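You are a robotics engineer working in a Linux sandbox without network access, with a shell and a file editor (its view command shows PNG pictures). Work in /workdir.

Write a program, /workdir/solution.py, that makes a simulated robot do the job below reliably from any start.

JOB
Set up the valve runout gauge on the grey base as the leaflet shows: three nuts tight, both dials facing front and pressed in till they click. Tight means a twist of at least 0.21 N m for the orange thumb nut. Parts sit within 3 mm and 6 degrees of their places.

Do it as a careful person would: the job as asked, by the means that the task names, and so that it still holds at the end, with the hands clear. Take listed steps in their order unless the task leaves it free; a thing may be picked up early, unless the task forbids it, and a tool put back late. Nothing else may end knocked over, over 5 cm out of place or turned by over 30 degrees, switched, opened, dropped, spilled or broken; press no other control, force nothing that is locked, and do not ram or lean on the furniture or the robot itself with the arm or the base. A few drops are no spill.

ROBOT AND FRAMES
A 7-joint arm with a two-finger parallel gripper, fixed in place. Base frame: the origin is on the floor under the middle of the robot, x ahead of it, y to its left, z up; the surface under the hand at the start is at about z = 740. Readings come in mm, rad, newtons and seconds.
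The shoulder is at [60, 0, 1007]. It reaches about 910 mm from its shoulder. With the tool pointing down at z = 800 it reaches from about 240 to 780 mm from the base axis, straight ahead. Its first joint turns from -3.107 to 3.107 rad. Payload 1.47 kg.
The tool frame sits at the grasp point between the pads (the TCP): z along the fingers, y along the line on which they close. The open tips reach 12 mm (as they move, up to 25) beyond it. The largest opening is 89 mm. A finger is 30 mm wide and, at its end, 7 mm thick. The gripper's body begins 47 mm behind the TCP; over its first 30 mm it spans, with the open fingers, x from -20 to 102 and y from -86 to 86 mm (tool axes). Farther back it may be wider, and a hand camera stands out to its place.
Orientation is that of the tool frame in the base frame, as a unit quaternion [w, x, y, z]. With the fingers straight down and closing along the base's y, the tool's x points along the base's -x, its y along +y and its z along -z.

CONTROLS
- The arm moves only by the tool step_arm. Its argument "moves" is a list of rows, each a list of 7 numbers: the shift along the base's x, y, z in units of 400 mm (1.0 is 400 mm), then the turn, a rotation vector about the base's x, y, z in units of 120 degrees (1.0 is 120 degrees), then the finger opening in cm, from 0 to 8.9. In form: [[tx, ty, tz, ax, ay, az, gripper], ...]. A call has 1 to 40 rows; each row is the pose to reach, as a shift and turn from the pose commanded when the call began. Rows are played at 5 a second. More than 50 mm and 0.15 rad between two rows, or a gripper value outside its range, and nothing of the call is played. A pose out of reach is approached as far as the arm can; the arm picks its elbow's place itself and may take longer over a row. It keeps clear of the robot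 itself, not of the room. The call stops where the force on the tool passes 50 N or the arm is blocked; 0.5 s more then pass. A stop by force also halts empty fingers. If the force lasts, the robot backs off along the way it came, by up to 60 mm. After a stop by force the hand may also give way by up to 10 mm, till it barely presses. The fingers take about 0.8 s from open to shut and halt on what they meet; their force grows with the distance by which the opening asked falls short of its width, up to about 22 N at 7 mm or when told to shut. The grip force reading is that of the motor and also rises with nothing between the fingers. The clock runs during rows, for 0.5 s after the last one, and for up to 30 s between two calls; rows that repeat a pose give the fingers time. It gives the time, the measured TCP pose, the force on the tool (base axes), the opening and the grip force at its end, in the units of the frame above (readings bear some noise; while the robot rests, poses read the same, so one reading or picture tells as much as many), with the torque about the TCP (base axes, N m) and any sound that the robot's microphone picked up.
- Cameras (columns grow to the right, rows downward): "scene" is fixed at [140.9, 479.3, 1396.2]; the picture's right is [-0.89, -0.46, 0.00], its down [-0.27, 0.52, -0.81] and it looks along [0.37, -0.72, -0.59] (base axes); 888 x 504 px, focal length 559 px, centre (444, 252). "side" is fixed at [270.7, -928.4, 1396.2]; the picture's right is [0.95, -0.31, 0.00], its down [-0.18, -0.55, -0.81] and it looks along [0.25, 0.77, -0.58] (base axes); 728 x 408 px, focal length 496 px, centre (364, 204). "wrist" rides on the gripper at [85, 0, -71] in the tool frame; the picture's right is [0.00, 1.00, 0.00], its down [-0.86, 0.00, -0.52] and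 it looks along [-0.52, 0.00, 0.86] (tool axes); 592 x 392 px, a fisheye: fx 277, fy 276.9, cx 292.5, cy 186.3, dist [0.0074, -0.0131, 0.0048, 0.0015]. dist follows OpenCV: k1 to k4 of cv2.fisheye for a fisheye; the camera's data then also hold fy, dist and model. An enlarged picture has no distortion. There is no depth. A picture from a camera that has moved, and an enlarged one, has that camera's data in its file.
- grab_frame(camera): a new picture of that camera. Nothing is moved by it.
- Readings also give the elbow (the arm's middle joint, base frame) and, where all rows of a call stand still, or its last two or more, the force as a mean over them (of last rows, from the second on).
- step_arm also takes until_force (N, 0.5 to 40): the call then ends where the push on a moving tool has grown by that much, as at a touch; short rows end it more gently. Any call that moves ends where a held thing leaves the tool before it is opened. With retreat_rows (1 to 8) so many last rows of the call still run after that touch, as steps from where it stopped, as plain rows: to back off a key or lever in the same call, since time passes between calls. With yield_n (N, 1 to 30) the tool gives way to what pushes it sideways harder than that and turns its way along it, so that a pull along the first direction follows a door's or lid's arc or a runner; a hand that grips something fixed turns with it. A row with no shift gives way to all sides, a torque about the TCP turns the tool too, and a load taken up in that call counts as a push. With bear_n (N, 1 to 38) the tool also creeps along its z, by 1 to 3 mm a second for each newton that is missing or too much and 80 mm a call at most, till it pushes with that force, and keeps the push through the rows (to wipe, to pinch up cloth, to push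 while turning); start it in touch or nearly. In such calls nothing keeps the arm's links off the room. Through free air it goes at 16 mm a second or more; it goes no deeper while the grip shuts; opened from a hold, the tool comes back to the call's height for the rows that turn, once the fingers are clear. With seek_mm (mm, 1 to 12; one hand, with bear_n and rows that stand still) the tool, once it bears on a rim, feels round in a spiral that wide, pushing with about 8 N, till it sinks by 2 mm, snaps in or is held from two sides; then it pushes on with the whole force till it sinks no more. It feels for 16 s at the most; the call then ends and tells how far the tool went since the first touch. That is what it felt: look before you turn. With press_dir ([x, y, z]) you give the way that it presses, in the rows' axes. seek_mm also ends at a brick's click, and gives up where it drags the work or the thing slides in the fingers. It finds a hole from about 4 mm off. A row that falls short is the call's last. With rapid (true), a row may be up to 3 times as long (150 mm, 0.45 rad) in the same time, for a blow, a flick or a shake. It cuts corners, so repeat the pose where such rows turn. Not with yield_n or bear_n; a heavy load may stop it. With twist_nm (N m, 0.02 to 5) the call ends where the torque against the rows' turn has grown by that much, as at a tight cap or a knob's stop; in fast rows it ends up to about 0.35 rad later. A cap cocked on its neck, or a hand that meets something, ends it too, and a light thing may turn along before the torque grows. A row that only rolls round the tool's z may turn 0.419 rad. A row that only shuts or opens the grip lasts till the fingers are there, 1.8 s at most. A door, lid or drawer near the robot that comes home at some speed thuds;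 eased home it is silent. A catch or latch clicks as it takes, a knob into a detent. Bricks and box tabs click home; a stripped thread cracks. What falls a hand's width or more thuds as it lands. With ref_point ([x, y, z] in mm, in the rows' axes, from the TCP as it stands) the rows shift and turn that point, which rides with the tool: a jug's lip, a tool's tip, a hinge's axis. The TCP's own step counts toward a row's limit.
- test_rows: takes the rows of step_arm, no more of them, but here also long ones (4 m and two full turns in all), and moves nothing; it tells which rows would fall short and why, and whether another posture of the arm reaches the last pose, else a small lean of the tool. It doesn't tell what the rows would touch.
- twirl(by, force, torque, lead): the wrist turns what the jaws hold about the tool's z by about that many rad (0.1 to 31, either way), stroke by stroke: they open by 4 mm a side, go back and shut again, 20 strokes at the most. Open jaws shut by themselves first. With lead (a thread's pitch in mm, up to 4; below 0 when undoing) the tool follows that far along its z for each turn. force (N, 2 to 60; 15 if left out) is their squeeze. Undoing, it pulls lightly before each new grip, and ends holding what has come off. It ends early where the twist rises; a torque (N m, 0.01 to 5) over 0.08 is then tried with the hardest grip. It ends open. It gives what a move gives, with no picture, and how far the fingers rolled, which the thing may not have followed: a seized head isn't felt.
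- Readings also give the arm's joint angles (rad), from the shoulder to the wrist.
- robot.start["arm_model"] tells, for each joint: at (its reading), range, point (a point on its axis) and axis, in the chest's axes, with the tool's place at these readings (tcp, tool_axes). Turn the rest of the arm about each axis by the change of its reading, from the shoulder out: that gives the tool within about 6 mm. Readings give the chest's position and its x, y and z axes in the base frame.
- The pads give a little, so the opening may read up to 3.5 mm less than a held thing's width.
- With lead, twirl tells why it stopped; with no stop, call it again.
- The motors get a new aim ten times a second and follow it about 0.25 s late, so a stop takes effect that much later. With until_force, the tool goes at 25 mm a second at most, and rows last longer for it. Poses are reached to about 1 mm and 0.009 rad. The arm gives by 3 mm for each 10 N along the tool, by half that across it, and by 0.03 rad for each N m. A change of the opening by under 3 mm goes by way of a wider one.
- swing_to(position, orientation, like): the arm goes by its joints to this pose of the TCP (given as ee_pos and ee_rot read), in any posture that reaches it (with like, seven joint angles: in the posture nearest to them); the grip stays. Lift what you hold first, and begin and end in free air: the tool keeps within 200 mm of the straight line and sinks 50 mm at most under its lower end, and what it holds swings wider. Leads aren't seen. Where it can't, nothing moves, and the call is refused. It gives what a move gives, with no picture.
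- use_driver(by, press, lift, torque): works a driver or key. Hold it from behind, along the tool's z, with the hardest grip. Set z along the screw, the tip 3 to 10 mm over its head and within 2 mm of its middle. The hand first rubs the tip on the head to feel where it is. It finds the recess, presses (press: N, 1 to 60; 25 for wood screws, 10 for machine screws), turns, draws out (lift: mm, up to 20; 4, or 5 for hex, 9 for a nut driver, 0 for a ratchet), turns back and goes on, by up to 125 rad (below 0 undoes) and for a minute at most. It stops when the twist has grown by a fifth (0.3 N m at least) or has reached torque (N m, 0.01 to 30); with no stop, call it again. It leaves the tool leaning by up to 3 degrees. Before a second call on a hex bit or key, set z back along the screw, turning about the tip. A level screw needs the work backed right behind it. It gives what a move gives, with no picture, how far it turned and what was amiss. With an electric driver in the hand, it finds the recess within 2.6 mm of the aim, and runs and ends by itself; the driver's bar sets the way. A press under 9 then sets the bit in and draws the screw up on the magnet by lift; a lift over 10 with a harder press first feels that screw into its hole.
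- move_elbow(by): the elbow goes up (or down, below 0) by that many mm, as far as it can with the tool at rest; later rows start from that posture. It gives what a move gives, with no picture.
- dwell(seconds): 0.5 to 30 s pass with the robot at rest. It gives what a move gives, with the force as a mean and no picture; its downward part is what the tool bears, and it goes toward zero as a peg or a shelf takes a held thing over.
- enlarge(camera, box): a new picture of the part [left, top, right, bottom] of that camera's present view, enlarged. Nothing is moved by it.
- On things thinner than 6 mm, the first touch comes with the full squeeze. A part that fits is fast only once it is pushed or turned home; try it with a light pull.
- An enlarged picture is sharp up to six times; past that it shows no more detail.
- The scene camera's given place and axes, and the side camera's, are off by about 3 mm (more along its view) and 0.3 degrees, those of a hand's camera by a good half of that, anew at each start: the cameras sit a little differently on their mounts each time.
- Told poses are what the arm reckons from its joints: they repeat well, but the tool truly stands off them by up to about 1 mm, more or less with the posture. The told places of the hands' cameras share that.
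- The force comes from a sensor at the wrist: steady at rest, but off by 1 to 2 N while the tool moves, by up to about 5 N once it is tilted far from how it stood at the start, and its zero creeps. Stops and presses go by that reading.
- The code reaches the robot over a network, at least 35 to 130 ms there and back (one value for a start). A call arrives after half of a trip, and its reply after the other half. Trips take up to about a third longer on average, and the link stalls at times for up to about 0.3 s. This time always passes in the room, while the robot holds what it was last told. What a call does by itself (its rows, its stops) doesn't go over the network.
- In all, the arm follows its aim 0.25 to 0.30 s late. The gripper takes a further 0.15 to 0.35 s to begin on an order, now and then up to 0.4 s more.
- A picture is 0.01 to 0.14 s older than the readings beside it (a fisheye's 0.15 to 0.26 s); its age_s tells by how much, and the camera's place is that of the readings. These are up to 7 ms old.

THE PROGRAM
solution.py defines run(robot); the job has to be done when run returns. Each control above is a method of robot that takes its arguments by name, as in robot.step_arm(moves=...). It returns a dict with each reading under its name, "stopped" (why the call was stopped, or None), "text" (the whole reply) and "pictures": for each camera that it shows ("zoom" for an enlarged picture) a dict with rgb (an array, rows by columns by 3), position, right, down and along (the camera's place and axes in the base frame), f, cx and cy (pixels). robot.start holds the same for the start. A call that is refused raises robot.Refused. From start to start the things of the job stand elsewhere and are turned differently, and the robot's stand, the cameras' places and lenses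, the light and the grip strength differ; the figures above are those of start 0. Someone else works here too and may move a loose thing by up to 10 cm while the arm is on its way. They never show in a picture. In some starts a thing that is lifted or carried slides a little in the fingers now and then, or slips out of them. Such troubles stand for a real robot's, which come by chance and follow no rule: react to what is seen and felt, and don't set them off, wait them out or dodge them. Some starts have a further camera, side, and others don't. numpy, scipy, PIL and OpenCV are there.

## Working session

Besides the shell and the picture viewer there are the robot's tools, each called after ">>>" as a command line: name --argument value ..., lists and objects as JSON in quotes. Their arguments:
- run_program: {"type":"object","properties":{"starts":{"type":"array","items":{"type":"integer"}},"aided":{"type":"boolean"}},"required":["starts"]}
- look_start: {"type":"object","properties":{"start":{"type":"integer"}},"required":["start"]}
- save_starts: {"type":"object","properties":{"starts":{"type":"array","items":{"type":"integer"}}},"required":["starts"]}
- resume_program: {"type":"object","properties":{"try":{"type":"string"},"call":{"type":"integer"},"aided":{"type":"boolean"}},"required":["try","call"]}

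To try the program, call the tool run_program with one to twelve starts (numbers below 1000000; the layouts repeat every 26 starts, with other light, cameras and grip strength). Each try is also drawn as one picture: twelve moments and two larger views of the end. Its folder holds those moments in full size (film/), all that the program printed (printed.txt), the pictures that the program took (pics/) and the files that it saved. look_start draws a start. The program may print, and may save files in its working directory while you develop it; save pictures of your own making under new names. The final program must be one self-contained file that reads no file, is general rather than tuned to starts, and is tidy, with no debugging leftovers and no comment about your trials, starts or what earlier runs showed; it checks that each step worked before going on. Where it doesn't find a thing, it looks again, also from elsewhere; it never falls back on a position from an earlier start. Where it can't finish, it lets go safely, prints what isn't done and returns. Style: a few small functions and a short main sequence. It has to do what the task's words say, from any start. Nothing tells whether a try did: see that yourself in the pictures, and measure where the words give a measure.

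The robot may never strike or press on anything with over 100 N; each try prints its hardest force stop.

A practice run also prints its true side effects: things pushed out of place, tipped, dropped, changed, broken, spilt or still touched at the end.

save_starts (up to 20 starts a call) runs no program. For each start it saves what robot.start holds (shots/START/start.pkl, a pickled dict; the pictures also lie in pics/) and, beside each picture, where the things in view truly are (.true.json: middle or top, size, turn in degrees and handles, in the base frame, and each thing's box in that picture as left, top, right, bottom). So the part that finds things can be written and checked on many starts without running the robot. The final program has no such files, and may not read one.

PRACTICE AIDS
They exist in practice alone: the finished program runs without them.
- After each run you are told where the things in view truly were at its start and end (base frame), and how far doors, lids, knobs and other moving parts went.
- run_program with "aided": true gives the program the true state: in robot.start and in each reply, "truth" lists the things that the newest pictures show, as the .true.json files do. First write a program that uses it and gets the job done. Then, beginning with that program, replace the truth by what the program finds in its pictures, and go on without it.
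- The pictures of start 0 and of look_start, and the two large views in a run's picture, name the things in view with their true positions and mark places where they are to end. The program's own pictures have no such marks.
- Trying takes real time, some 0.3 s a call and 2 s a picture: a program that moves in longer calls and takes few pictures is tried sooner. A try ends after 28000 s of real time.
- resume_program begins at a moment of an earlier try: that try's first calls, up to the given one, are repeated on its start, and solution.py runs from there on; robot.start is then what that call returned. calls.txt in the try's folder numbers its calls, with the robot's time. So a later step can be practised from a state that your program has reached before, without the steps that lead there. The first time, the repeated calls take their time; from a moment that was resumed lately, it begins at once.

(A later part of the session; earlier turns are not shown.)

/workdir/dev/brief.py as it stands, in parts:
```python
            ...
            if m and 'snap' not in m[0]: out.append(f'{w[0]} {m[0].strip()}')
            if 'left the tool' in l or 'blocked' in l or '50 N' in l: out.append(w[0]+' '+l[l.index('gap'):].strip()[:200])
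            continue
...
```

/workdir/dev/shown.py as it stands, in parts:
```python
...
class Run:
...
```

```bash
cd /workdir; sed -i "s/if 'left the tool' in l or 'blocked' in l or '50 N' in l:/if 'left the tool' in l or 'blocked' in l or 'its limit' in l:/" dev/brief.py; python3 dev/brief.py 021_start63 | sed 's/[0-9]* low -\?[0-9.]*;\? \?//g; s/stops so far: 1, the hardest at 50 N//g' | cut -c1-420;  awk '$1>=28 && $1<=40' runs/021_start63/log.txt | cut -c1-330; awk '$1>=207 && $1<=212' runs/021_start63/log.txt | cut -c1-250
```

```text
## 021_start63

9 #0 stop t26: 37 heard: thud  stopped in row 18: the force on the tool passed its limit at 50 N (the readings are from after the stop); 37 gap 0.00 q [-0.2  0.7  0.3  1.5 -0.2  0.9 -1.4] heard: thud  stopped in row 18: the force on the tool passed its limit at 50 N (the readings are from after the stop; 37 MISHAP it slipped out of the fingers
37 #1 stop t112: 55 cand stop 0.37 <[494.5 656.1 740. ] [ 0.   0.  -5.1]> |2 vee
100 #3 vee t268: 106 held 0.89 [-5.0 0.1 -6.1|-0 -1 0]; 115 held 0.89 [-5.7 0.0 -5.8|0 12 0]; 115 MISHAP it has slid too far in the fingers
115 #4 vee t300: 
154 #5 valve t409: 168 pushed [0.00 -0.90 -0.50 | 0.08 0.08 0.16] [-0.6 -0.4  2.6] |6 roller |7 roller
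203 #8 nut t505: 210 MISHAP it slipped out of the fingers
210 #9 nut t521: 211 gap 0.00 q [ 0.1  0.9 -0.7  1.   0.6  1.4  2.2]  stopped in row 3: the held thing left the tool; 241 held 0.96 [0.3 0.1 2.4|0 0 -0] |10 black |11 brass |12 arm |13 arm |14 nut |15 nut |16 nut
380 #17 dial t1328: 382 confirm dial 0.82 [-0.1 -0.3 -0.4|1 1 -3]; 392 heard: pop 
394 #18 dial t1366: 399 gap 40.80/42
409 #19 dial t1396: 420 held 0.84 [-0.3 -0.1 -0.1|-3 -2 -4]
426 end real 2171 t1433
28    . step_arm 14  t 64.60 [483.2, 350.0, 1005.4] F [0.5, 0.3, 0.1] T [-0.04, 0.05, 0.05] gap 88.80 q [-0.1  0.3  0.6  1.7  0.4  1.2 -1.7] 
29 look
29 leaflet <[791.7  97.5 740.1] [ 0.1 -0.9  1.1]>
29 found holder 0.95 <[ 498.7 -123.9  739.8] [ 0.  -0.3 -0.2]>
29 found rest 0.91 <[687.3 275.9 740.2] [-0.   0.  -3.9]>
29 found vee 0.95 <[432.4  92.3 740. ] [-0.  -0.  49.3]>
29 found vee 0.95 <[627.3 255.5 740.1] [  0.   -0.  107.7]>
29 found stop 0.97 <[474.8 395.7 740. ] [ 0. -0. 17.]>
29 found arm 1.00 <[580.5 436.  740.1] [   0.    -0.  -178.6]>
29 found arm 0.99 <[481.3 305.1 740.1] [ -0.   -0.  162.4]>
29 found nut 1.00 <[707.7 -61.4 740.1] [-0.  -0.   0.1]>
29 found nut 1.00 <[ 719.7 -146.3  740. ] [ 0.  -0.  -0.1]>
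29 found nut 0.98 <[ 789.  -248.4  740. ] [ 0.  -0.   0.1]>
29 found roller 0.99 <[737.5 301.4 740. ] [  0.  -0. -85.]>
29 found brass 0.96 <[561.3 -52.  740.1] [ 0.  -0.  -0.4]>
29 found dial 0.91 <[ 850.3 -211.7  748.2] [ 63.3  73.  -63.2]>
29 found dial 0.87 <[564.4 191.3 752.4] [-131.3   20.4  104.4]>
29 found black 0.98 <[521.4 172.3 740.1] [ 0.1 -0.1 -0.5]>
29 found valve 1.00 <[687.3 273.6 765.2] [ 0.1  0.  -4.6]>
29 clutter 1216
29 plan stop 5.62 steps 1 tested 2 w 44 54.00 polar [  0.  -0. -63.] [  0.  -0. -89.] grip [ 0.  0. 28.]
30    . step_arm 15  t 98.30 [474.5, 396.1, 828.2] F [0.0, -0.1, 0.0] T [0.01, -0.01, 0.0] gap 54.00 q [ 0.4  0.6  0.5  1.8 -0.3  0.9 -0.9] 
31 look
31 confirm stop 0.99 [-1.33 -0.31 -0.33 | -0.30 -0.15 -0.17]
32    . step_arm 12 {'until_force': 6} t 101.70 [473.9, 395.8, 768.3] F [0.1, -0.3, 0.2] T [0.04, 0.0, 0.0] gap 54.00 q [ 0.4  0.7  0.4  1.8 -0.4  0.8 -0.9] 
33    . step_arm 3  t 103.50 [473.9, 395.8, 768.4] F [0.2, -0.2, 0.0] T [0.02, 0.03, 0.0] gap 44.00 q [ 0.4  0.7  0.4  1.8 -0.4  0.8 -0.9] 
33 gripped 44.00 44 [ 0.2 -0.2  0. ] [0.51 0.28 0.26 | 0.20 -0.08 -0.17]
34    . step_arm 13 {'until_force': 15} t 106.70 [473.3, 395.1, 816.4] F [0.0, -0.1, -1.6] T [0.02, 0.0, 0.0] gap 44.00 q [ 0.4  0.6  0.5  1.8 -0.3  0.9 -0.9] 
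35 look
35 held 1.00 [-0.70 -0.20 0.69 | -0.04 0.13 0.00]
36    . step_arm 2  t 107.90 [473.2, 394.8, 866.0] F [-0.3, -0.5, -1.8] T [0.07, -0.03, 0.0] gap 44.00 q [ 0.3  0.5  0.5  1.7 -0.3  1.  -0.9] 
37    . step_arm 18  t 111.90 [681.1, 11.6, 818.3] F [0.3, 0.3, 0.1] T [-0.03, 0.04, 0.01] gap 0.00 q [-0.2  0.7  0.3  1.5 -0.2  0.9 -1.4] heard: thud stops so far: 1, the hardest at 50 N stopped in row 18: the force on the tool passed its limit at 50 N (the readings are from after the stop)
37 MISHAP it slipped out of the fingers
37 === state 1 stop real 393 MB 252
38    . step_arm 5  t 113.60 [681.1, 11.0, 1005.8] F [0.1, -0.1, 0.0] T [0.0, 0.05, 0.01] gap 0.00 q [-0.2  0.5  0.3  1.2 -0.2  1.4 -1.5] stops so far: 1, the hardest at 50 N
39    . step_arm 32  t 120.60 [459.5, -197.4, 1005.0] F [0.0, -0.2, 0.0] T [0.03, -0.01, -0.01] gap 88.80 q [-0.   0.  -0.2  2.  -0.5  1.4  2.1] stops so far: 1, the hardest at 50 N
40 look
207    . step_arm 3  t 516.40 [720.5, -147.2, 771.0] F [0.8, -0.4, 0.6] T [0.08, 0.13, -0.01] gap 27.60 q [ 0.2  1.1 -0.7  1.1  0.6  1.1  2.1] stops so far: 1, the hardest at 50 N
207 gripped 27.60 28 [ 0.8 -0.4  0.6] [0.83 0.46 0.48 | -0.12 0.09 0.28]
208    . step_arm 13 {'until_force': 15} t 519.60 [720.0, -147.9, 818.2] F [0.1, -0.8, 0.1] T [0.13, 0.02, -0.01] gap 27.60 q [ 0.2  1.  -0.7  1.1  0.6  1.2  2.1] stops so far: 1, the hardest at 50 N
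209 look
209 held 1.00 [-1.18 0.50 1.26 | 0.07 0.57 -0.00]
210    . step_arm 2  t 520.90 [719.8, -148.0, 885.8] F [0.3, -0.6, 0.1] T [0.09, 0.05, 0.0] gap 14.40 q [ 0.2  0.9 -0.7  1.   0.6  1.3  2.1] stops so far: 1, the hardest at 50 N
210 MISHAP it slipped out of the fingers
210 === state 9 nut real 976 MB 364
211    . step_arm 3  t 521.90 [721.4, -147.0, 911.8] F [0.9, 0.3, 3.2] T [-0.03, 0.2, -0.03] gap 0.00 q [ 0.1  0.9 -0.7  1.   0.6  1.4  2.2] stops so far: 1, the hardest at 50 N stopped in row 3: the held thing left the tool
212    . step_arm 7  t 524.00 [566.1, -113.2, 995.7] F [0.3, -0.9, -0.3] T [0.13, 0.05, -0.02] gap 0.00 q [ 0.6  0.2 -0.9  1.8  0.2  1.2  2.3] stops so far: 1, the hardest at 50 N
```

```bash
cd /workdir; awk '$1>=149 && $1<=182' runs/021_start59/log.txt | cut -c1-200 | sed 's/ T \[[^]]*\]//; s/ q \[[^]]*\]//' | grep -v " look"; awk '$1>182 && $1<=280' runs/021_start59/log.txt | grep -v "  \. \| look\|found"| cut -c1-150
```

```text
149 inspect 1.00 [-0.24 -0.08 -1.05 | 0.09 -0.47 0.07]
149 === state 7 brass real 919 MB 248
149 plan brass 7.68 steps 1 tested 1578 w 20 30.00 polar [-30.  -3. -96.] [ 20. -22. 138.] grip [-11.   0.  42.]
150    . step_arm 1  t 487.40 [705.5, -48.0, 907.1] F [0.2, -0.4, 0.5] gap 29.40 
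151    . step_arm 17  t 491.40 [628.1, -362.5, 833.9] F [-0.1, 1.5, 0.3] gap 29.40 
152 confirm brass 0.97 [-0.85 -1.18 -0.36 | -0.05 0.02 0.33]
153    . step_arm 13 {'until_force': 6} t 495.10 [612.8, -390.4, 780.8] F [-0.4, 1.6, 0.2] gap 29.40 
154    . step_arm 3  t 496.70 [612.6, -390.5, 780.8] F [-0.1, 1.7, 0.1] gap 19.80 
154 gripped 19.80 20 [-0.1  1.7  0.1] [-0.11 -0.73 -0.54 | 0.04 -0.01 -0.02]
155    . step_arm 13 {'until_force': 15} t 500.00 [612.4, -390.7, 828.6] F [-0.1, 1.4, -1.0] gap 19.80 
156 held 1.00 [-0.46 -0.15 0.13 | 0.00 -1.48 -0.00]
157    . step_arm 2  t 501.30 [612.7, -389.8, 912.4] F [-0.3, 1.7, -0.5] gap 19.80 
158    . step_arm 35  t 509.00 [716.8, -135.4, 887.9] F [-0.1, -1.1, -1.0] gap 19.80 
159 held 0.95 [0.80 0.03 -0.27 | 0.00 -0.34 -0.00]
159 owner 0.94 [-0.03 -0.08 -0.31 | -0.02 -0.03 -0.00]
160    . step_arm 3  t 510.40 [718.1, -134.4, 879.7] F [-0.2, -1.1, -0.7] gap 19.80 
161    . step_arm 26 {'until_force': 7} t 514.10 [718.9, -134.3, 838.9] F [-0.2, -0.4, 0.7] gap 19.80 stopped in row 16: FORCE
161 lowered [0.86 0.10 41.69 | -0.18 0.12 -0.48] [0.  0.7 1.4]
162    . step_arm 13 {'until_force': 7} t 515.30 [718.6, -134.5, 838.7] F [-0.6, 0.0, 1.0] gap 19.80 stopped in row 3: FORCE
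162 lowered [-0.30 -0.30 41.49 | 0.03 -0.23 0.04] [-0.4  1.1  1.7]
163    . step_arm 5  t 516.90 [718.3, -134.8, 888.1] F [0.1, -0.7, -1.1] gap 19.80 
164    . step_arm 1  t 517.80 [717.5, -133.0, 911.2] F [0.3, -0.5, -1.4] gap 19.80 
165    . step_arm 7  t 519.80 [718.7, -135.4, 888.9] F [0.1, -1.3, -0.8] gap 19.80 
166 held 0.98 [-0.40 0.01 0.27 | 0.02 0.03 -0.01]
166 owner 0.95 [-0.19 -0.25 -0.24 | -0.02 -0.03 0.01]
167    . step_arm 3  t 521.30 [717.7, -135.1, 880.2] F [-0.2, -1.0, -0.9] gap 19.80 
168    . step_arm 26 {'until_force': 7} t 525.00 [718.3, -133.8, 838.7] F [0.3, -0.3, 0.9] gap 19.80 stopped in row 16: FORCE
168 lowered [0.84 1.04 41.37 | -0.36 -0.05 -0.16] [0.5 0.7 1.8]
169    . step_arm 13 {'until_force': 7} t 526.20 [718.2, -133.9, 838.6] F [2.5, 0.1, 0.6] gap 19.80 stopped in row 3: FORCE
169 lowered [-0.17 -0.20 41.27 | -0.12 -0.39 0.25] [2.7 1.1 1.5]
170    . step_arm 6  t 528.10 [717.2, -135.2, 888.3] F [-0.1, -0.7, -0.7] gap 19.80 
171    . step_arm 1  t 529.10 [717.2, -134.5, 913.8] F [0.0, -1.1, -1.3] gap 19.80 
172    . step_arm 7  t 531.10 [718.3, -134.9, 887.7] F [-0.1, -0.7, -1.1] gap 19.80 
173 held 0.96 [-0.34 0.14 0.29 | 0.02 -0.12 -0.01]
173 owner 0.93 [0.02 0.12 -0.13 | -0.03 -0.04 -0.01]
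174    . step_arm 3  t 532.60 [717.2, -134.2, 880.1] F [-0.1, -1.0, -0.8] gap 19.80 
175    . step_arm 26 {'until_force': 7} t 536.30 [718.4, -133.9, 838.9] F [2.6, 0.1, 0.1] gap 19.80 stopped in row 16: FORCE
175 lowered [0.97 0.89 41.34 | -0.29 -0.18 0.22] [2.7 1.1 0.9]
176    . step_arm 13 {'until_force': 7} t 537.50 [718.4, -134.0, 838.8] F [0.3, 0.6, 0.8] gap 19.80 stopped in row 3: FORCE
176 lowered [-0.40 -0.26 41.24 | 0.09 -0.20 0.18] [0.4 1.6 1.6]
177    . step_arm 5  t 539.10 [717.2, -135.5, 887.0] F [0.2, -0.9, -1.0] gap 19.80 
177 MISHAP it doesn't go in
177 === state 8 brass real 1001 MB 248
177 plan brass 5.08 steps 1 tested 2 w 20.00 30.00 polar [ 18. -21. 138.] [-27.   8. -73.] grip [ 5.  9. 42.]
178    . step_arm 1  t 540.20 [718.3, -135.3, 913.1] F [0.3, -0.4, -0.9] gap 19.80 
179    . step_arm 36  t 548.00 [484.1, -101.2, 805.7] F [-0.1, 1.2, -1.1] gap 19.80 
180    . step_arm 17 {'until_force': 4} t 551.60 [485.4, -101.3, 781.6] F [-0.3, 1.4, 0.3] gap 19.80 stopped in row 15: FORCE
181    . step_arm 3  t 553.20 [485.4, -101.2, 781.6] F [-0.1, 1.4, -0.1] gap 30.40 
182    . step_arm 7  t 555.30 [498.1, -76.7, 834.4] F [-0.1, 1.5, -0.1] gap 30.40 
200 clutter 1233
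200 plan brass 7.68 steps 1 tested 1583 w 20 30.00 polar [ 8. 29. 15.] [ 20. -22. 138.] grip [-11.   0.  42.]
202 confirm brass 0.96 [-1.54 0.88 -0.54 | 0.09 -0.12 0.22]
204 gripped 19.80 20 [-0.9  0.8  0. ] [0.08 0.38 -0.32 | -0.25 0.07 -0.15]
206 held 0.97 [-0.93 0.39 0.68 | 0.11 -0.53 -0.06]
209 held 0.94 [0.78 -0.32 -0.39 | -0.03 -0.07 0.02]
209 owner 0.93 [0.12 -0.13 -0.42 | -0.02 -0.03 0.01]
211 lowered [1.27 1.20 40.64 | 0.07 -0.11 0.03] [3.4 1.4 1.6]
212 lowered [-0.51 -0.31 40.74 | 0.04 -0.01 0.04] [1.6 2.3 1.6]
216 held 0.95 [0.10 -0.07 -0.23 | -0.00 0.04 0.00]
216 owner 0.95 [-0.32 -0.01 -0.41 | -0.02 -0.03 -0.02]
218 lowered [1.72 0.75 40.70 | -0.04 -0.59 -0.03] [2.6 1.5 1.3]
219 lowered [-0.39 -0.22 40.80 | -0.13 -0.13 -0.13] [2.4 1.6 1.6]
223 held 0.96 [-0.12 -0.11 0.19 | -0.00 0.48 0.00]
223 owner 0.93 [0.03 -0.28 -0.37 | -0.02 -0.03 -0.01]
225 lowered [1.49 1.29 40.34 | 0.04 -0.61 0.16] [2.3 0.8 1.5]
226 lowered [-0.25 -0.12 40.54 | 0.29 0.09 -0.09] [2.6 1.2 1.8]
227 MISHAP it doesn't go in
227 === state 9 brass real 1203 MB 255
227 plan brass 5.22 steps 1 tested 2 w 20.00 30.00 polar [ 20. -22. 139.] [ 8. 29. 15.] grip [10. -6. 41.]
250 clutter 1297
250 plan brass 7.68 steps 1 tested 1566 w 20 30.00 polar [ 8. 29. 15.] [ 20. -22. 138.] grip [-11.   0.  42.]
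252 confirm brass 0.97 [-1.18 1.26 -0.55 | 0.08 -0.07 -0.99]
254 gripped 19.80 20 [-0.7  0.8  0.1] [0.17 0.27 -0.42 | 0.01 0.00 0.15]
256 held 0.99 [-0.65 0.43 0.80 | 0.11 -0.46 -0.06]
259 held 0.97 [1.86 -0.13 -0.67 | -0.05 2.37 0.03]
259 owner 0.95 [-0.06 -0.05 -0.36 | -0.02 -0.03 -0.03]
261 lowered [1.49 1.30 39.33 | 0.15 -0.16 0.11] [2.3 0.9 1.3]
262 lowered [-0.35 -0.23 39.33 | -0.20 -0.25 0.13] [2.9 1.1 1.5]
266 held 0.99 [-0.02 -0.07 -0.42 | 0.01 0.35 -0.01]
266 owner 0.95 [-0.37 -0.07 -0.36 | -0.03 -0.03 -0.02]
268 lowered [1.46 1.46 39.76 | 0.09 -0.20 0.01] [2.6 0.6 0.8]
269 lowered [-0.39 -0.19 39.66 | -0.15 -0.27 0.05] [2.7 0.7 1.1]
273 held 0.99 [0.09 -0.07 -0.13 | 0.03 0.47 -0.02]
273 owner 0.94 [-0.01 0.09 -0.22 | -0.03 -0.02 -0.06]
275 lowered [1.02 0.99 39.18 | -0.15 -0.56 0.20] [2.3 0.6 0.5]
276 lowered [-0.15 0.01 -0.32 | 0.15 -0.07 -0.41] [0.2 1.5 5.2]
279 inspect 0.90 [0.65 -0.32 -0.55 | -1.10 -0.62 0.18]
279 === state 10 arm real 1389 MB 260
279 plan arm 5.58 steps 1 tested 2 w 22 32.00 polar [ -0.   0. -63.] [ -0.  -0. -11.] grip [-15.   0.  30.]
279 plan arm 5.58 steps 1 tested 2 w 22 32.00 polar [ -0.  -0. 129.] [ -0.  -0. -11.] grip [-15.   0.  30.]
```

```bash
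cd /workdir; f(){ awk -v a=$2 -v b=$3 '$1>=a && $1<=b' runs/$1/log.txt | sed 's/stops so far: 1, the hardest at 50 N//; s/ T \[[^]]*\]//; s/ q \[[^]]*\]//' | grep -v " look" | cut -c1-190; echo; }; f 021_start63 165 174; f 021_start2 85 93; f 021_start54 82 91;  f 021_start63 387 394; f 021_start64 305 315; f 021_start64 321 328
```

```text
165 owner 0.95 [0.05 -0.16 -0.30 | 0.04 0.01 -0.09]
166    . step_arm 3  t 431.00 [677.8, 94.4, 813.1] F [0.4, -0.5, -0.6] gap 6.40 
167    . step_arm 12 {'until_force': 7} t 434.00 [678.8, 94.3, 798.7] F [-0.9, -0.9, 5.0] gap 6.80 
167 lowered [0.85 -0.29 0.20 | 0.40 -0.24 0.01] [-1.3 -0.4  5.6]
168    . step_arm 14 {'until_force': 3} t 436.30 [678.8, 93.4, 798.9] F [-0.6, -0.4, 2.6] gap 6.40  stopped in row 8: FORCE
168 pushed [0.00 -0.90 -0.50 | 0.08 0.08 0.16] [-0.6 -0.4  2.6]
169    . step_arm 3  t 437.90 [678.5, 93.6, 795.9] F [0.0, -0.9, 0.0] gap 16.80 
170    . step_arm 8  t 440.10 [677.7, 92.9, 856.0] F [0.1, -0.8, -0.1] gap 16.80 
172    . step_arm 2  t 441.20 [677.6, 92.9, 907.0] F [0.9, -0.4, -0.1] gap 16.80 
173    . step_arm 17  t 445.20 [712.5, 86.7, 908.0] F [0.4, -0.9, 0.2] gap 88.80 
174 inspect 0.93 [0.21 0.32 -0.34 | -0.78 0.16 0.14]
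174 === state 6 roller real 877 MB 364
174 plan roller 18.73 steps 1 tested 2 w 82 89.00 polar [ -5. -14.  18.] [ 15.  -3. -79.] grip [16.  7. 23.]
174 plan roller 14.77 steps 2 tested 4 w 20 30.00 polar [ 28. -10. -72.] [-28. -12.  67.] grip [ 6.  0. 34.]

85    . step_arm 3  t 206.80 [678.5, -54.9, 813.7] F [-0.2, -0.2, -0.6] gap 6.50 
86    . step_arm 12 {'until_force': 7} t 210.00 [678.6, -55.6, 799.5] F [-0.2, -0.7, 0.5] gap 6.80 stopped in row 12: FORCE
86 lowered [0.25 -0.36 1.30 | 0.08 -0.24 -0.02] [ 0.  -0.5  1.1]
87    . step_arm 14 {'until_force': 3} t 211.50 [678.1, -56.2, 799.8] F [-0.2, -0.8, -0.2] gap 6.50 stopped in row 4: FORCE
87 pushed [-0.50 -0.60 -0.40 | -0.16 0.49 0.00] [-0.2 -0.8 -0.2]
88    . step_arm 3  t 213.20 [678.1, -56.1, 799.7] F [-0.1, -0.3, 0.0] gap 16.70 
89    . step_arm 7  t 215.20 [678.2, -55.9, 860.1] F [0.1, -0.7, -0.1] gap 16.70 
91    . step_arm 2  t 216.50 [677.9, -55.3, 907.3] F [-0.1, -0.3, -0.1] gap 16.70 
92    . step_arm 17  t 220.50 [712.6, -62.6, 908.2] F [-0.4, -0.5, 0.4] gap 88.70 
93 inspect 0.95 [-0.24 0.46 1.37 | 0.52 0.20 0.27]
93 === state 4 roller real 448 MB 246
93 plan roller 6.31 steps 1 tested 2 w 20 30.00 polar [   0.   -0. -160.] [ 0. -0. -5.] grip [-3.  0. 32.]

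82 owner 0.96 [0.04 0.06 -0.24 | 0.01 0.00 -0.08]
83    . step_arm 3  t 204.20 [677.2, -54.8, 812.9] F [0.0, -0.4, -0.6] gap 6.50 
84    . step_arm 12 {'until_force': 7} t 207.20 [678.6, -55.3, 799.5] F [-0.4, -0.2, 5.3] gap 6.50 
84 lowered [1.11 0.01 1.29 | 0.16 -0.32 0.11] [-0.4  0.2  5.9]
85    . step_arm 14 {'until_force': 3} t 209.00 [678.4, -55.9, 799.5] F [0.0, -0.5, 0.4] gap 6.80 stopped in row 6: FORCE
85 pushed [-0.20 -0.60 -0.70 | 0.16 0.16 0.24] [ 0.  -0.5  0.4]
86    . step_arm 3  t 210.60 [678.5, -55.9, 799.5] F [-0.3, -0.2, -0.1] gap 16.70 
87    . step_arm 7  t 212.70 [678.4, -55.8, 859.2] F [0.0, 0.2, 0.0] gap 16.70 
89    . step_arm 2  t 214.00 [678.5, -55.7, 908.2] F [0.4, 0.0, -0.2] gap 16.70 
90    . step_arm 17  t 218.10 [711.4, -63.3, 907.5] F [-0.3, 0.1, -0.1] gap 88.30 
91 inspect 1.00 [0.62 2.29 0.85 | 0.08 0.11 0.03]
91 === state 4 roller real 458 MB 247
91 plan roller 6.31 steps 1 tested 2 w 20 30.00 polar [   0.   -0. -160.] [ 0. -0. -5.] grip [-3.  0. 32.]

387    . step_arm 3  t 1349.80 [558.7, 192.4, 919.7] F [-0.2, -1.4, 0.3] gap 41.60 
388    . step_arm 27  t 1355.80 [655.0, 70.5, 894.8] F [-0.3, -0.8, 0.4] gap 41.60 
389 held 0.88 [-0.41 -0.28 -0.72 | 0.11 -0.39 0.34]
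389 owner 1.00 [-0.24 0.19 -0.29 | -0.00 0.00 -0.47]
390    . step_arm 3  t 1357.40 [654.8, 70.7, 887.0] F [-0.1, -1.2, -0.1] gap 41.60 
391    . step_arm 18 {'until_force': 7} t 1361.70 [655.3, 70.3, 847.2] F [-1.1, -2.0, 0.0] gap 41.60 heard: snap  stopped in row 18: FORCE
391 lowered [0.23 -0.47 1.00 | 0.12 -0.06 -0.23] [-1.  -0.8  0.1]
392    . step_arm 3  t 1363.30 [655.1, 71.2, 847.9] F [-0.4, -1.3, 0.2] gap 51.60 heard: pop 
393    . step_arm 8  t 1365.50 [603.9, 71.5, 878.6] F [-0.3, -0.7, 0.6] gap 51.60 
394 inspect 0.95 [-0.11 0.07 0.47 | -0.08 -0.78 0.05]
394 === state 18 dial real 2079 MB 364
394 plan dial 24.52 steps 2 tested 4 w 42 52.00 polar [-11. -28.  22.] [ 29.  -9. -72.] grip [-23.  -0.  -0.]

305 held 0.92 [-0.88 -0.07 0.68 | 0.15 1.73 -2.01]
306    . step_arm 2  t 1150.50 [501.8, -188.8, 935.1] F [-0.4, -0.4, -1.6] gap 18.00 
307    . step_arm 18  t 1154.70 [679.3, -31.9, 910.1] F [-0.6, -0.7, -1.2] gap 18.00 
308 held 0.87 [-0.15 -0.11 0.22 | 0.58 -1.17 -1.73]
308 owner 0.97 [0.41 -0.13 -0.05 | 0.00 0.00 -0.01]
309    . step_arm 3  t 1156.20 [679.5, -31.9, 903.4] F [-0.5, -0.5, -1.0] gap 18.00 
310    . step_arm 18 {'until_force': 7} t 1160.50 [679.3, -32.9, 862.8] F [-3.2, -2.6, 0.9] gap 18.00 heard: snap stopped in row 18: FORCE
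310 lowered [-0.33 -1.33 0.65 | 0.17 0.28 -0.10] [-2.7 -2.1  1.9]
311    . step_arm 3  t 1162.30 [679.4, -31.6, 862.8] F [-0.4, -0.6, -0.4] gap 27.30 
312    . step_arm 8  t 1164.50 [681.2, -32.4, 922.9] F [-0.3, -0.9, -0.8] gap 27.30 
313 inspect 0.91 [-0.02 -0.13 0.47 | -0.33 0.21 -2.45]
313 === state 15 dial real 1816 MB 367
313 plan dial 12.21 steps 1 tested 6 w 42 52.00 polar [ 27. -13. -64.] [  -5.  -60. -175.] grip [-23.   0.   1.]
313 plan dial 12.21 steps 1 tested 6 w 42 52.00 polar [ 27. -13. -64.] [  -5.  -60. -175.] grip [-23.   0.   1.]
314    . step_arm 27  t 1170.90 [540.9, -135.2, 823.2] F [-0.3, -0.8, -0.2] gap 51.90 
315 confirm dial 0.97 [-0.54 -0.22 0.12 | -0.11 0.08 1.32]

321    . step_arm 25  t 1188.00 [657.3, 50.4, 909.5] F [-1.0, 0.0, 0.8] gap 41.70 
322 held 0.97 [-0.89 0.20 -0.06 | 0.41 1.20 0.37]
322 owner 1.00 [0.43 0.06 0.29 | 0.00 0.00 -0.25]
323    . step_arm 3  t 1189.30 [655.4, 51.3, 900.9] F [-0.6, 0.0, 0.7] gap 41.70 
324    . step_arm 18 {'until_force': 7} t 1193.70 [656.0, 50.8, 860.1] F [-1.8, -0.2, 0.9] gap 41.70 heard: snap stopped in row 18: FORCE
324 lowered [-0.33 -0.16 0.13 | 0.43 -0.68 0.21] [-1.2 -0.2  0.2]
325    . step_arm 3  t 1195.50 [656.6, 51.5, 860.2] F [-1.1, -0.1, 1.1] gap 51.60 
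326    . step_arm 7  t 1197.50 [604.4, 49.9, 888.7] F [-1.1, 0.2, 1.3] gap 51.60 
327 inspect 0.99 [0.11 0.20 0.34 | 0.01 0.93 0.94]
328    . step_arm 3  t 1199.10 [604.3, 49.4, 990.0] F [-1.1, -0.3, 1.7] gap 51.60 
328 end real 1863
```

```bash
cd /workdir/dev; awk '$1>=246 && $1<=260' ../runs/021_start54/log.txt | grep -v "  \. \| look\|found" | cut -c1-150; python3 shown.py 021_start54 256 021_start53 46 021_start58 83 021_start64 315 328
```

```text
246 gripped 21.90 22 [-1.3 -0.1  0.4] [-0.03 -0.47 -0.36 | 0.08 -0.09 0.10]
248 held 1.00 [-0.40 -0.39 -0.14 | -0.10 2.09 0.07]
251 held 0.96 [0.01 0.41 -0.74 | 0.01 -0.90 -0.01]
253 lowered [-0.22 -0.18 -1.36 | -0.16 -0.16 -0.04] [-0.2  0.2  1.2]
256 inspect 0.27 [0.03 -0.30 2.30 | -0.40 -0.05 0.46]
256 MISHAP it isn't where it was put
256 === state 13 arm real 1179 MB 301Traceback (most recent call last):
  File "/workdir/dev/shown.py", line 16, in <module>
    c=int(a); v=r.view(c); items=[(SHAPES[k],T) for _,k,T in r.V[c]['draw']]
                ~~~~~~^^^
  File "/workdir/dev/shown.py", line 11, in view
    V=s.V[c]; v=mkview(s.pics[c],V['gap'],balance=V['balance'],tool=V['tool']); v.pose=V['pose']; return v
      ~~~^^^
KeyError: 328
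```

```bash
cd /workdir; grep -o "heard: [a-z, ]*" runs/0*/log.txt | awk -F'heard:' '{print $2}' | sed 's/ stop.*//' | sort | uniq -c; grep -n "pop" runs/0*/log.txt runs/0*/calls.txt | cut -c1-200; echo; grep -h -B3 -A4 " pressed" runs/0[12]*/log.txt | sed 's/stops so far: 1, the hardest at 50 N//; s/ T \[[^]]*\]//; s/ q \[[^]]*\]//' | cut -c1-170 | head -70; ls runs/021_start63
```

```text
      1  pop
     57  snap
     14  thud
runs/021_start63/log.txt:617:392    . step_arm 3  t 1363.30 [655.1, 71.2, 847.9] F [-0.4, -1.3, 0.2] T [0.12, 0.0, 0.16] gap 51.60 q [-0.2  0.4  0.3  2.1 -2.8  0.4  2.7] heard: pop stops so far: 1, th

265    . step_arm 9 {'until_force': 7} t 1045.50 [657.2, -6.1, 859.6] F [0.6, -2.4, 1.1] gap 40.30 stopped in row 9: FORCE
265 lowered [-0.48 -4.86 -0.71 | -0.28 0.32 -0.48] [ 0.1 -1.4  1.5]
266    . step_arm 6 {'until_force': 15} t 1047.40 [657.4, -6.4, 858.9] F [-3.5, -1.2, 12.1] gap 40.30 
266 pressed [3.69 -9.11 -1.13 | -0.03 -0.70 -0.48]
267    . step_arm 6 {'until_force': 28} t 1049.20 [658.8, -6.1, 855.5] F [-3.5, -1.5, 18.5] gap 40.30 
267 pressed [5.08 -8.79 -4.23 | 0.07 -1.43 -0.44]
268    . step_arm 5 {'until_force': 3} t 1051.10 [658.1, -6.0, 855.5] F [0.6, -2.1, 1.6] gap 40.30 stopped in row 5: FORCE
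269    . step_arm 1  t 1052.00 [658.0, -6.3, 855.5] F [0.9, -1.9, 1.0] gap 40.30 
270    . step_arm 3  t 1053.60 [657.8, -5.9, 855.1] F [0.8, -1.0, 0.4] gap 51.50 
271    . step_arm 8  t 1055.90 [605.9, -6.8, 884.2] F [0.6, -0.7, 0.3] gap 51.50 
--
287    . step_arm 18 {'until_force': 7} t 1091.20 [677.7, 4.2, 874.2] F [-0.9, 2.9, 2.4] gap 18.00 
287 lowered [0.01 1.75 -1.55 | -0.06 -0.34 0.17] [-0.5  2.9  2.9]
288    . step_arm 5 {'until_force': 15} t 1092.80 [677.7, 4.4, 873.2] F [-3.7, 2.6, 11.5] gap 18.00 heard: snap
288 pressed [0.06 1.94 -2.55 | -0.06 -0.17 0.33]
289    . step_arm 3  t 1095.30 [677.7, 4.4, 873.3] F [-0.2, -0.1, 0.3] gap 27.40 
290    . step_arm 8  t 1097.60 [676.2, 3.3, 924.7] F [-0.4, 0.1, 0.3] gap 27.40 
291 look
291 inspect 0.95 [0.19 -0.06 0.07 | -0.65 -0.64 0.97]
--
300    . step_arm 4 {'until_force': 7} t 1158.10 [654.4, 55.0, 867.6] F [-1.1, -1.4, 0.7] gap 41.60 stopped in row 4: FORCE
300 lowered [-0.17 0.03 1.58 | 0.11 -0.29 0.04] [-1.  -0.1  1.2]
301    . step_arm 8 {'until_force': 15} t 1160.20 [654.3, 54.8, 867.4] F [-1.1, -1.4, 1.4] gap 41.60 stopped in row 8: FORCE
301 pressed [-0.53 0.25 1.59 | 0.39 -0.57 -0.01]
302    . step_arm 8 {'until_force': 28} t 1162.40 [654.5, 55.0, 866.3] F [-9.1, -0.8, 18.7] gap 41.60 heard: snap
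302 pressed [-0.32 0.41 0.57 | 0.17 -0.73 -0.06]
303    . step_arm 3  t 1164.40 [654.6, 54.9, 865.6] F [0.1, -1.5, -0.1] gap 51.50 
304    . step_arm 7  t 1166.50 [611.8, 76.9, 891.0] F [-0.2, -1.6, 0.3] gap 51.50 
305 look
305 inspect 0.97 [0.17 -0.34 0.06 | 0.16 0.66 -0.22]
--
268    . step_arm 18 {'until_force': 7} t 1102.10 [655.8, -133.0, 852.3] F [-1.2, -0.8, 0.9] gap 41.70 stopped in row 18: FORCE
268 lowered [-0.09 -0.51 1.40 | 0.20 -0.01 -0.16] [-0.7 -0.9  0.7]
269    . step_arm 9 {'until_force': 15} t 1104.20 [655.7, -133.0, 851.5] F [-0.6, -0.3, 1.6] gap 41.70 heard: snap stopped in row 7: FORCE
269 pressed [-0.18 -0.49 0.71 | -0.05 -0.29 0.05]
270    . step_arm 3  t 1105.90 [655.6, -132.4, 850.7] F [-0.5, 0.0, 0.9] gap 51.70 
271    . step_arm 7  t 1108.00 [612.7, -153.5, 887.7] F [-0.8, 0.0, 1.1] gap 51.70 
272 look
272 inspect 0.99 [0.67 -0.01 -0.86 | 0.00 1.58 -0.52]
calls.txt
film
film.png
log.txt
pics
printed.txt
solution.py
states.pkl
views.pkl
```

```bash
cd /workdir; grep -h -A2 "heard: snap" runs/02*/log.txt | sed 's/stops so far: 1, the hardest at 50 N//; s/ T \[[^]]*\]//; s/ q \[[^]]*\]//' | python3 -c "
import sys,re
for blk in sys.stdin.read().split('--\n'):
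    L=blk.strip().split('\n')
    g=lambda l:[[float(x) for x in m.split(',')] for m in re.findall(r'\[([-\d., ]+)\]',l)]
    a,b=g(L[0]),g(L[2])
    print('Fz %.1f'%a[1][2],'stopped' if 'FORCE' in L[0] else 'ran',L[1].split('|')[0].split()[-1],'dz %.1f'%(b[0][2]-a[0][2]), 'gap',L[0].split('gap')[1].split()[0], 'POP' if 'pop' in L[2] else '')
" | column -c 200
```

```text
bash: column: command not found
Exception ignored on flushing sys.stdout:
BrokenPipeError: [Errno 32] Broken pipe
```

```bash
cd /workdir; grep -h -A2 "heard: snap" runs/02*/log.txt runs/01[678]*/log.txt | sed 's/stops so far: 1, the hardest at 50 N//; s/ T \[[^]]*\]//; s/ q \[[^]]*\]//' | python3 -c "
import sys,re
for blk in sys.stdin.read().split('--\n'):
    L=blk.strip().split('\n')
    g=lambda l:[[float(x) for x in m.split(',')] for m in re.findall(r'\[([-\d., ]+)\]',l)]
    try: a,b=g(L[0]),g(L[2])
    except: continue
    print('Fz %.1f'%a[1][2],'stop' if 'FORCE' in L[0] else 'ran',L[1].split('|')[0].split()[-1],'dz %.1f'%(b[0][2]-a[0][2]), 'POP' if 'pop' in L[2] else '',end=' | ')
"; echo; sed -n 386,396p runs/021_start63/calls.txt | cut -c1-250; cd dev; python3 - <<'E'
from shown import *
for name in ('021_start63','021_start37','021_start64'):
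    r=Run(name)
    for c in sorted(r.V)[-9:]:
        print(name,c,[(t['centre'],t['yaw'],t['tilt']) for t in r.V[c]['truth'] if t['name']=='dial indicator' and abs(t['centre'][0]-678)<8])
print([t for t in r.V[c]['truth'] if t['name']=='dial indicator'][0])
E
```

```text
Fz 5.2 ran -0.03 dz 0.1  | Fz -0.4 stop 0.87 dz 0.4  | Fz -0.1 stop 0.38 dz 0.0  | Fz 0.4 stop 1.02 dz 0.0  | Fz 3.9 ran 0.95 dz 0.0  | Fz 2.9 ran 0.16 dz 0.0  | Fz 0.4 stop 1.00 dz 0.0  | Fz 0.0 stop 0.11 dz 0.0  | Fz 0.8 stop -0.57 dz 0.0  | Fz 0.9 stop 0.80 dz 0.4  | Fz -1.1 stop 1.77 dz 0.0  | Fz -0.2 stop 0.79 dz 0.2  | Fz -0.5 stop -1.02 dz 0.2  | Fz 1.4 stop 0.66 dz 0.0  | Fz -2.1 stop 2.20 dz 0.0  | Fz 5.4 ran 0.29 dz 0.0  | Fz -1.0 stop 0.22 dz 0.2  | Fz -0.2 stop 1.28 dz -0.2  | Fz 5.2 ran 0.15 dz 0.0  | Fz 0.5 stop 0.78 dz 0.0  | Fz 0.3 stop 1.54 dz -0.1  | Fz 1.0 stop 1.95 dz 0.1  | Fz 1.6 stop 0.71 dz -0.8  | Fz 1.2 stop 1.21 dz 0.1  | Fz 5.3 ran -0.01 dz 0.1  | Fz 0.3 stop 0.99 dz 0.3  | Fz 1.5 stop -0.22 dz 0.0  | Fz 1.9 stop 1.17 dz -0.1  | Fz 0.0 stop 0.91 dz 0.2  | Fz 0.9 stop -0.03 dz 0.0  | Fz 0.0 stop 0.38 dz 0.0  | Fz -1.2 stop -0.58 dz 0.1  | Fz -1.1 stop 1.66 dz 0.1  | Fz -1.1 stop 0.18 dz 0.5  | Fz -1.0 stop 0.15 dz 0.1  | Fz -1.9 stop 0.54 dz 0.5  | Fz 0.0 stop 1.00 dz 0.7 POP | Fz 0.0 stop 1.38 dz 0.5  | Fz 0.9 stop 0.65 dz 0.0  | Fz 0.9 stop 0.13 dz 0.1  | Fz 1.0 stop 0.05 dz 0.0  | Fz 0.4 stop 1.17 dz -0.3  | Fz 0.4 stop 0.90 dz 0.3  | Fz -0.2 stop 0.87 dz -0.3  | Fz -0.8 stop 0.25 dz 0.0  | Fz 0.8 stop 1.16 dz 0.0  | Fz 0.9 stop 0.70 dz 0.1  | Fz 0.5 stop 1.95 dz 0.1  | Fz 0.8 stop 0.74 dz 0.1  | Fz 11.5 ran -2.55 dz 0.1  | Fz -1.9 stop 0.66 dz 0.0  | Fz 18.7 ran 0.57 dz -0.7  | Fz -0.4 stop 0.47 dz 0.2  | Fz 0.2 stop 0.44 dz 0.4  | 
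386 1348.2 s enlarge
387 1349.8 s step_arm
388 1355.8 s step_arm
389 1355.8 s enlarge
390 1357.4 s step_arm
391 1361.7 s step_arm
392 1363.3 s step_arm
393 1365.5 s step_arm
394 1365.7 s enlarge
395 1367.1 s step_arm
396 1371.3 s step_arm
021_start63 394 [([679.0, 71.0, 831.0], -90.0, 0)]
021_start63 397 [([679.0, 71.0, 831.0], -90.0, 0)]
021_start63 401 [([679.0, 71.0, 831.0], -90.0, 0)]
021_start63 404 [([679.0, 71.0, 831.0], -90.0, 0)]
021_start63 409 [([679.0, 71.0, 831.0], -90.0, 0)]
021_start63 413 [([679.0, 71.0, 831.0], -90.0, 0)]
021_start63 417 [([679.0, 71.0, 831.0], -90.0, 0)]
021_start63 420 [([678.0, 150.0, 892.0], -90.0, 6), ([679.0, 71.0, 831.0], -90.0, 0)]
021_start63 425 [([678.0, 152.0, 845.0], -90.0, 0), ([679.0, 71.0, 831.0], -90.0, 0)]
021_start37 291 [([678.0, 71.0, 831.0], -90.0, 0)]
021_start37 294 [([678.0, 71.0, 831.0], -90.0, 0)]
021_start37 298 [([678.0, 71.0, 831.0], -90.0, 0)]
021_start37 301 [([678.0, 71.0, 831.0], -90.0, 0)]
021_start37 306 [([678.0, 71.0, 831.0], -90.0, 0)]
021_start37 310 [([678.0, 71.0, 831.0], -90.0, 0)]
021_start37 314 [([678.0, 71.0, 831.0], -90.0, 0)]
021_start37 317 [([679.0, 152.0, 892.0], -91.0, 0), ([678.0, 71.0, 831.0], -90.0, 0)]
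021_start37 323 [([678.0, 151.0, 845.0], -90.0, 0), ([678.0, 71.0, 831.0], -90.0, 0)]
021_start64 297 []
021_start64 301 []
021_start64 305 []
021_start64 308 [([679.0, -28.0, 878.0], -92.0, 0)]
021_start64 313 [([678.0, -30.0, 831.0], -94.0, 0)]
021_start64 315 [([678.0, -30.0, 831.0], -94.0, 0)]
021_start64 319 [([678.0, -30.0, 831.0], -94.0, 0)]
021_start64 322 [([680.0, 51.0, 894.0], -89.0, 1), ([678.0, -30.0, 831.0], -94.0, 0)]
021_start64 327 [([678.0, 51.0, 845.0], -89.0, 0), ([678.0, -30.0, 831.0], -94.0, 0)]
{'name': 'dial indicator', 'centre': [678.0, 51.0, 845.0], 'size': [42.0, 18.0, 90.0], 'yaw': -89.0, 'tilt': 0, 'foot_top_z': [800.0, 890.0]}
```

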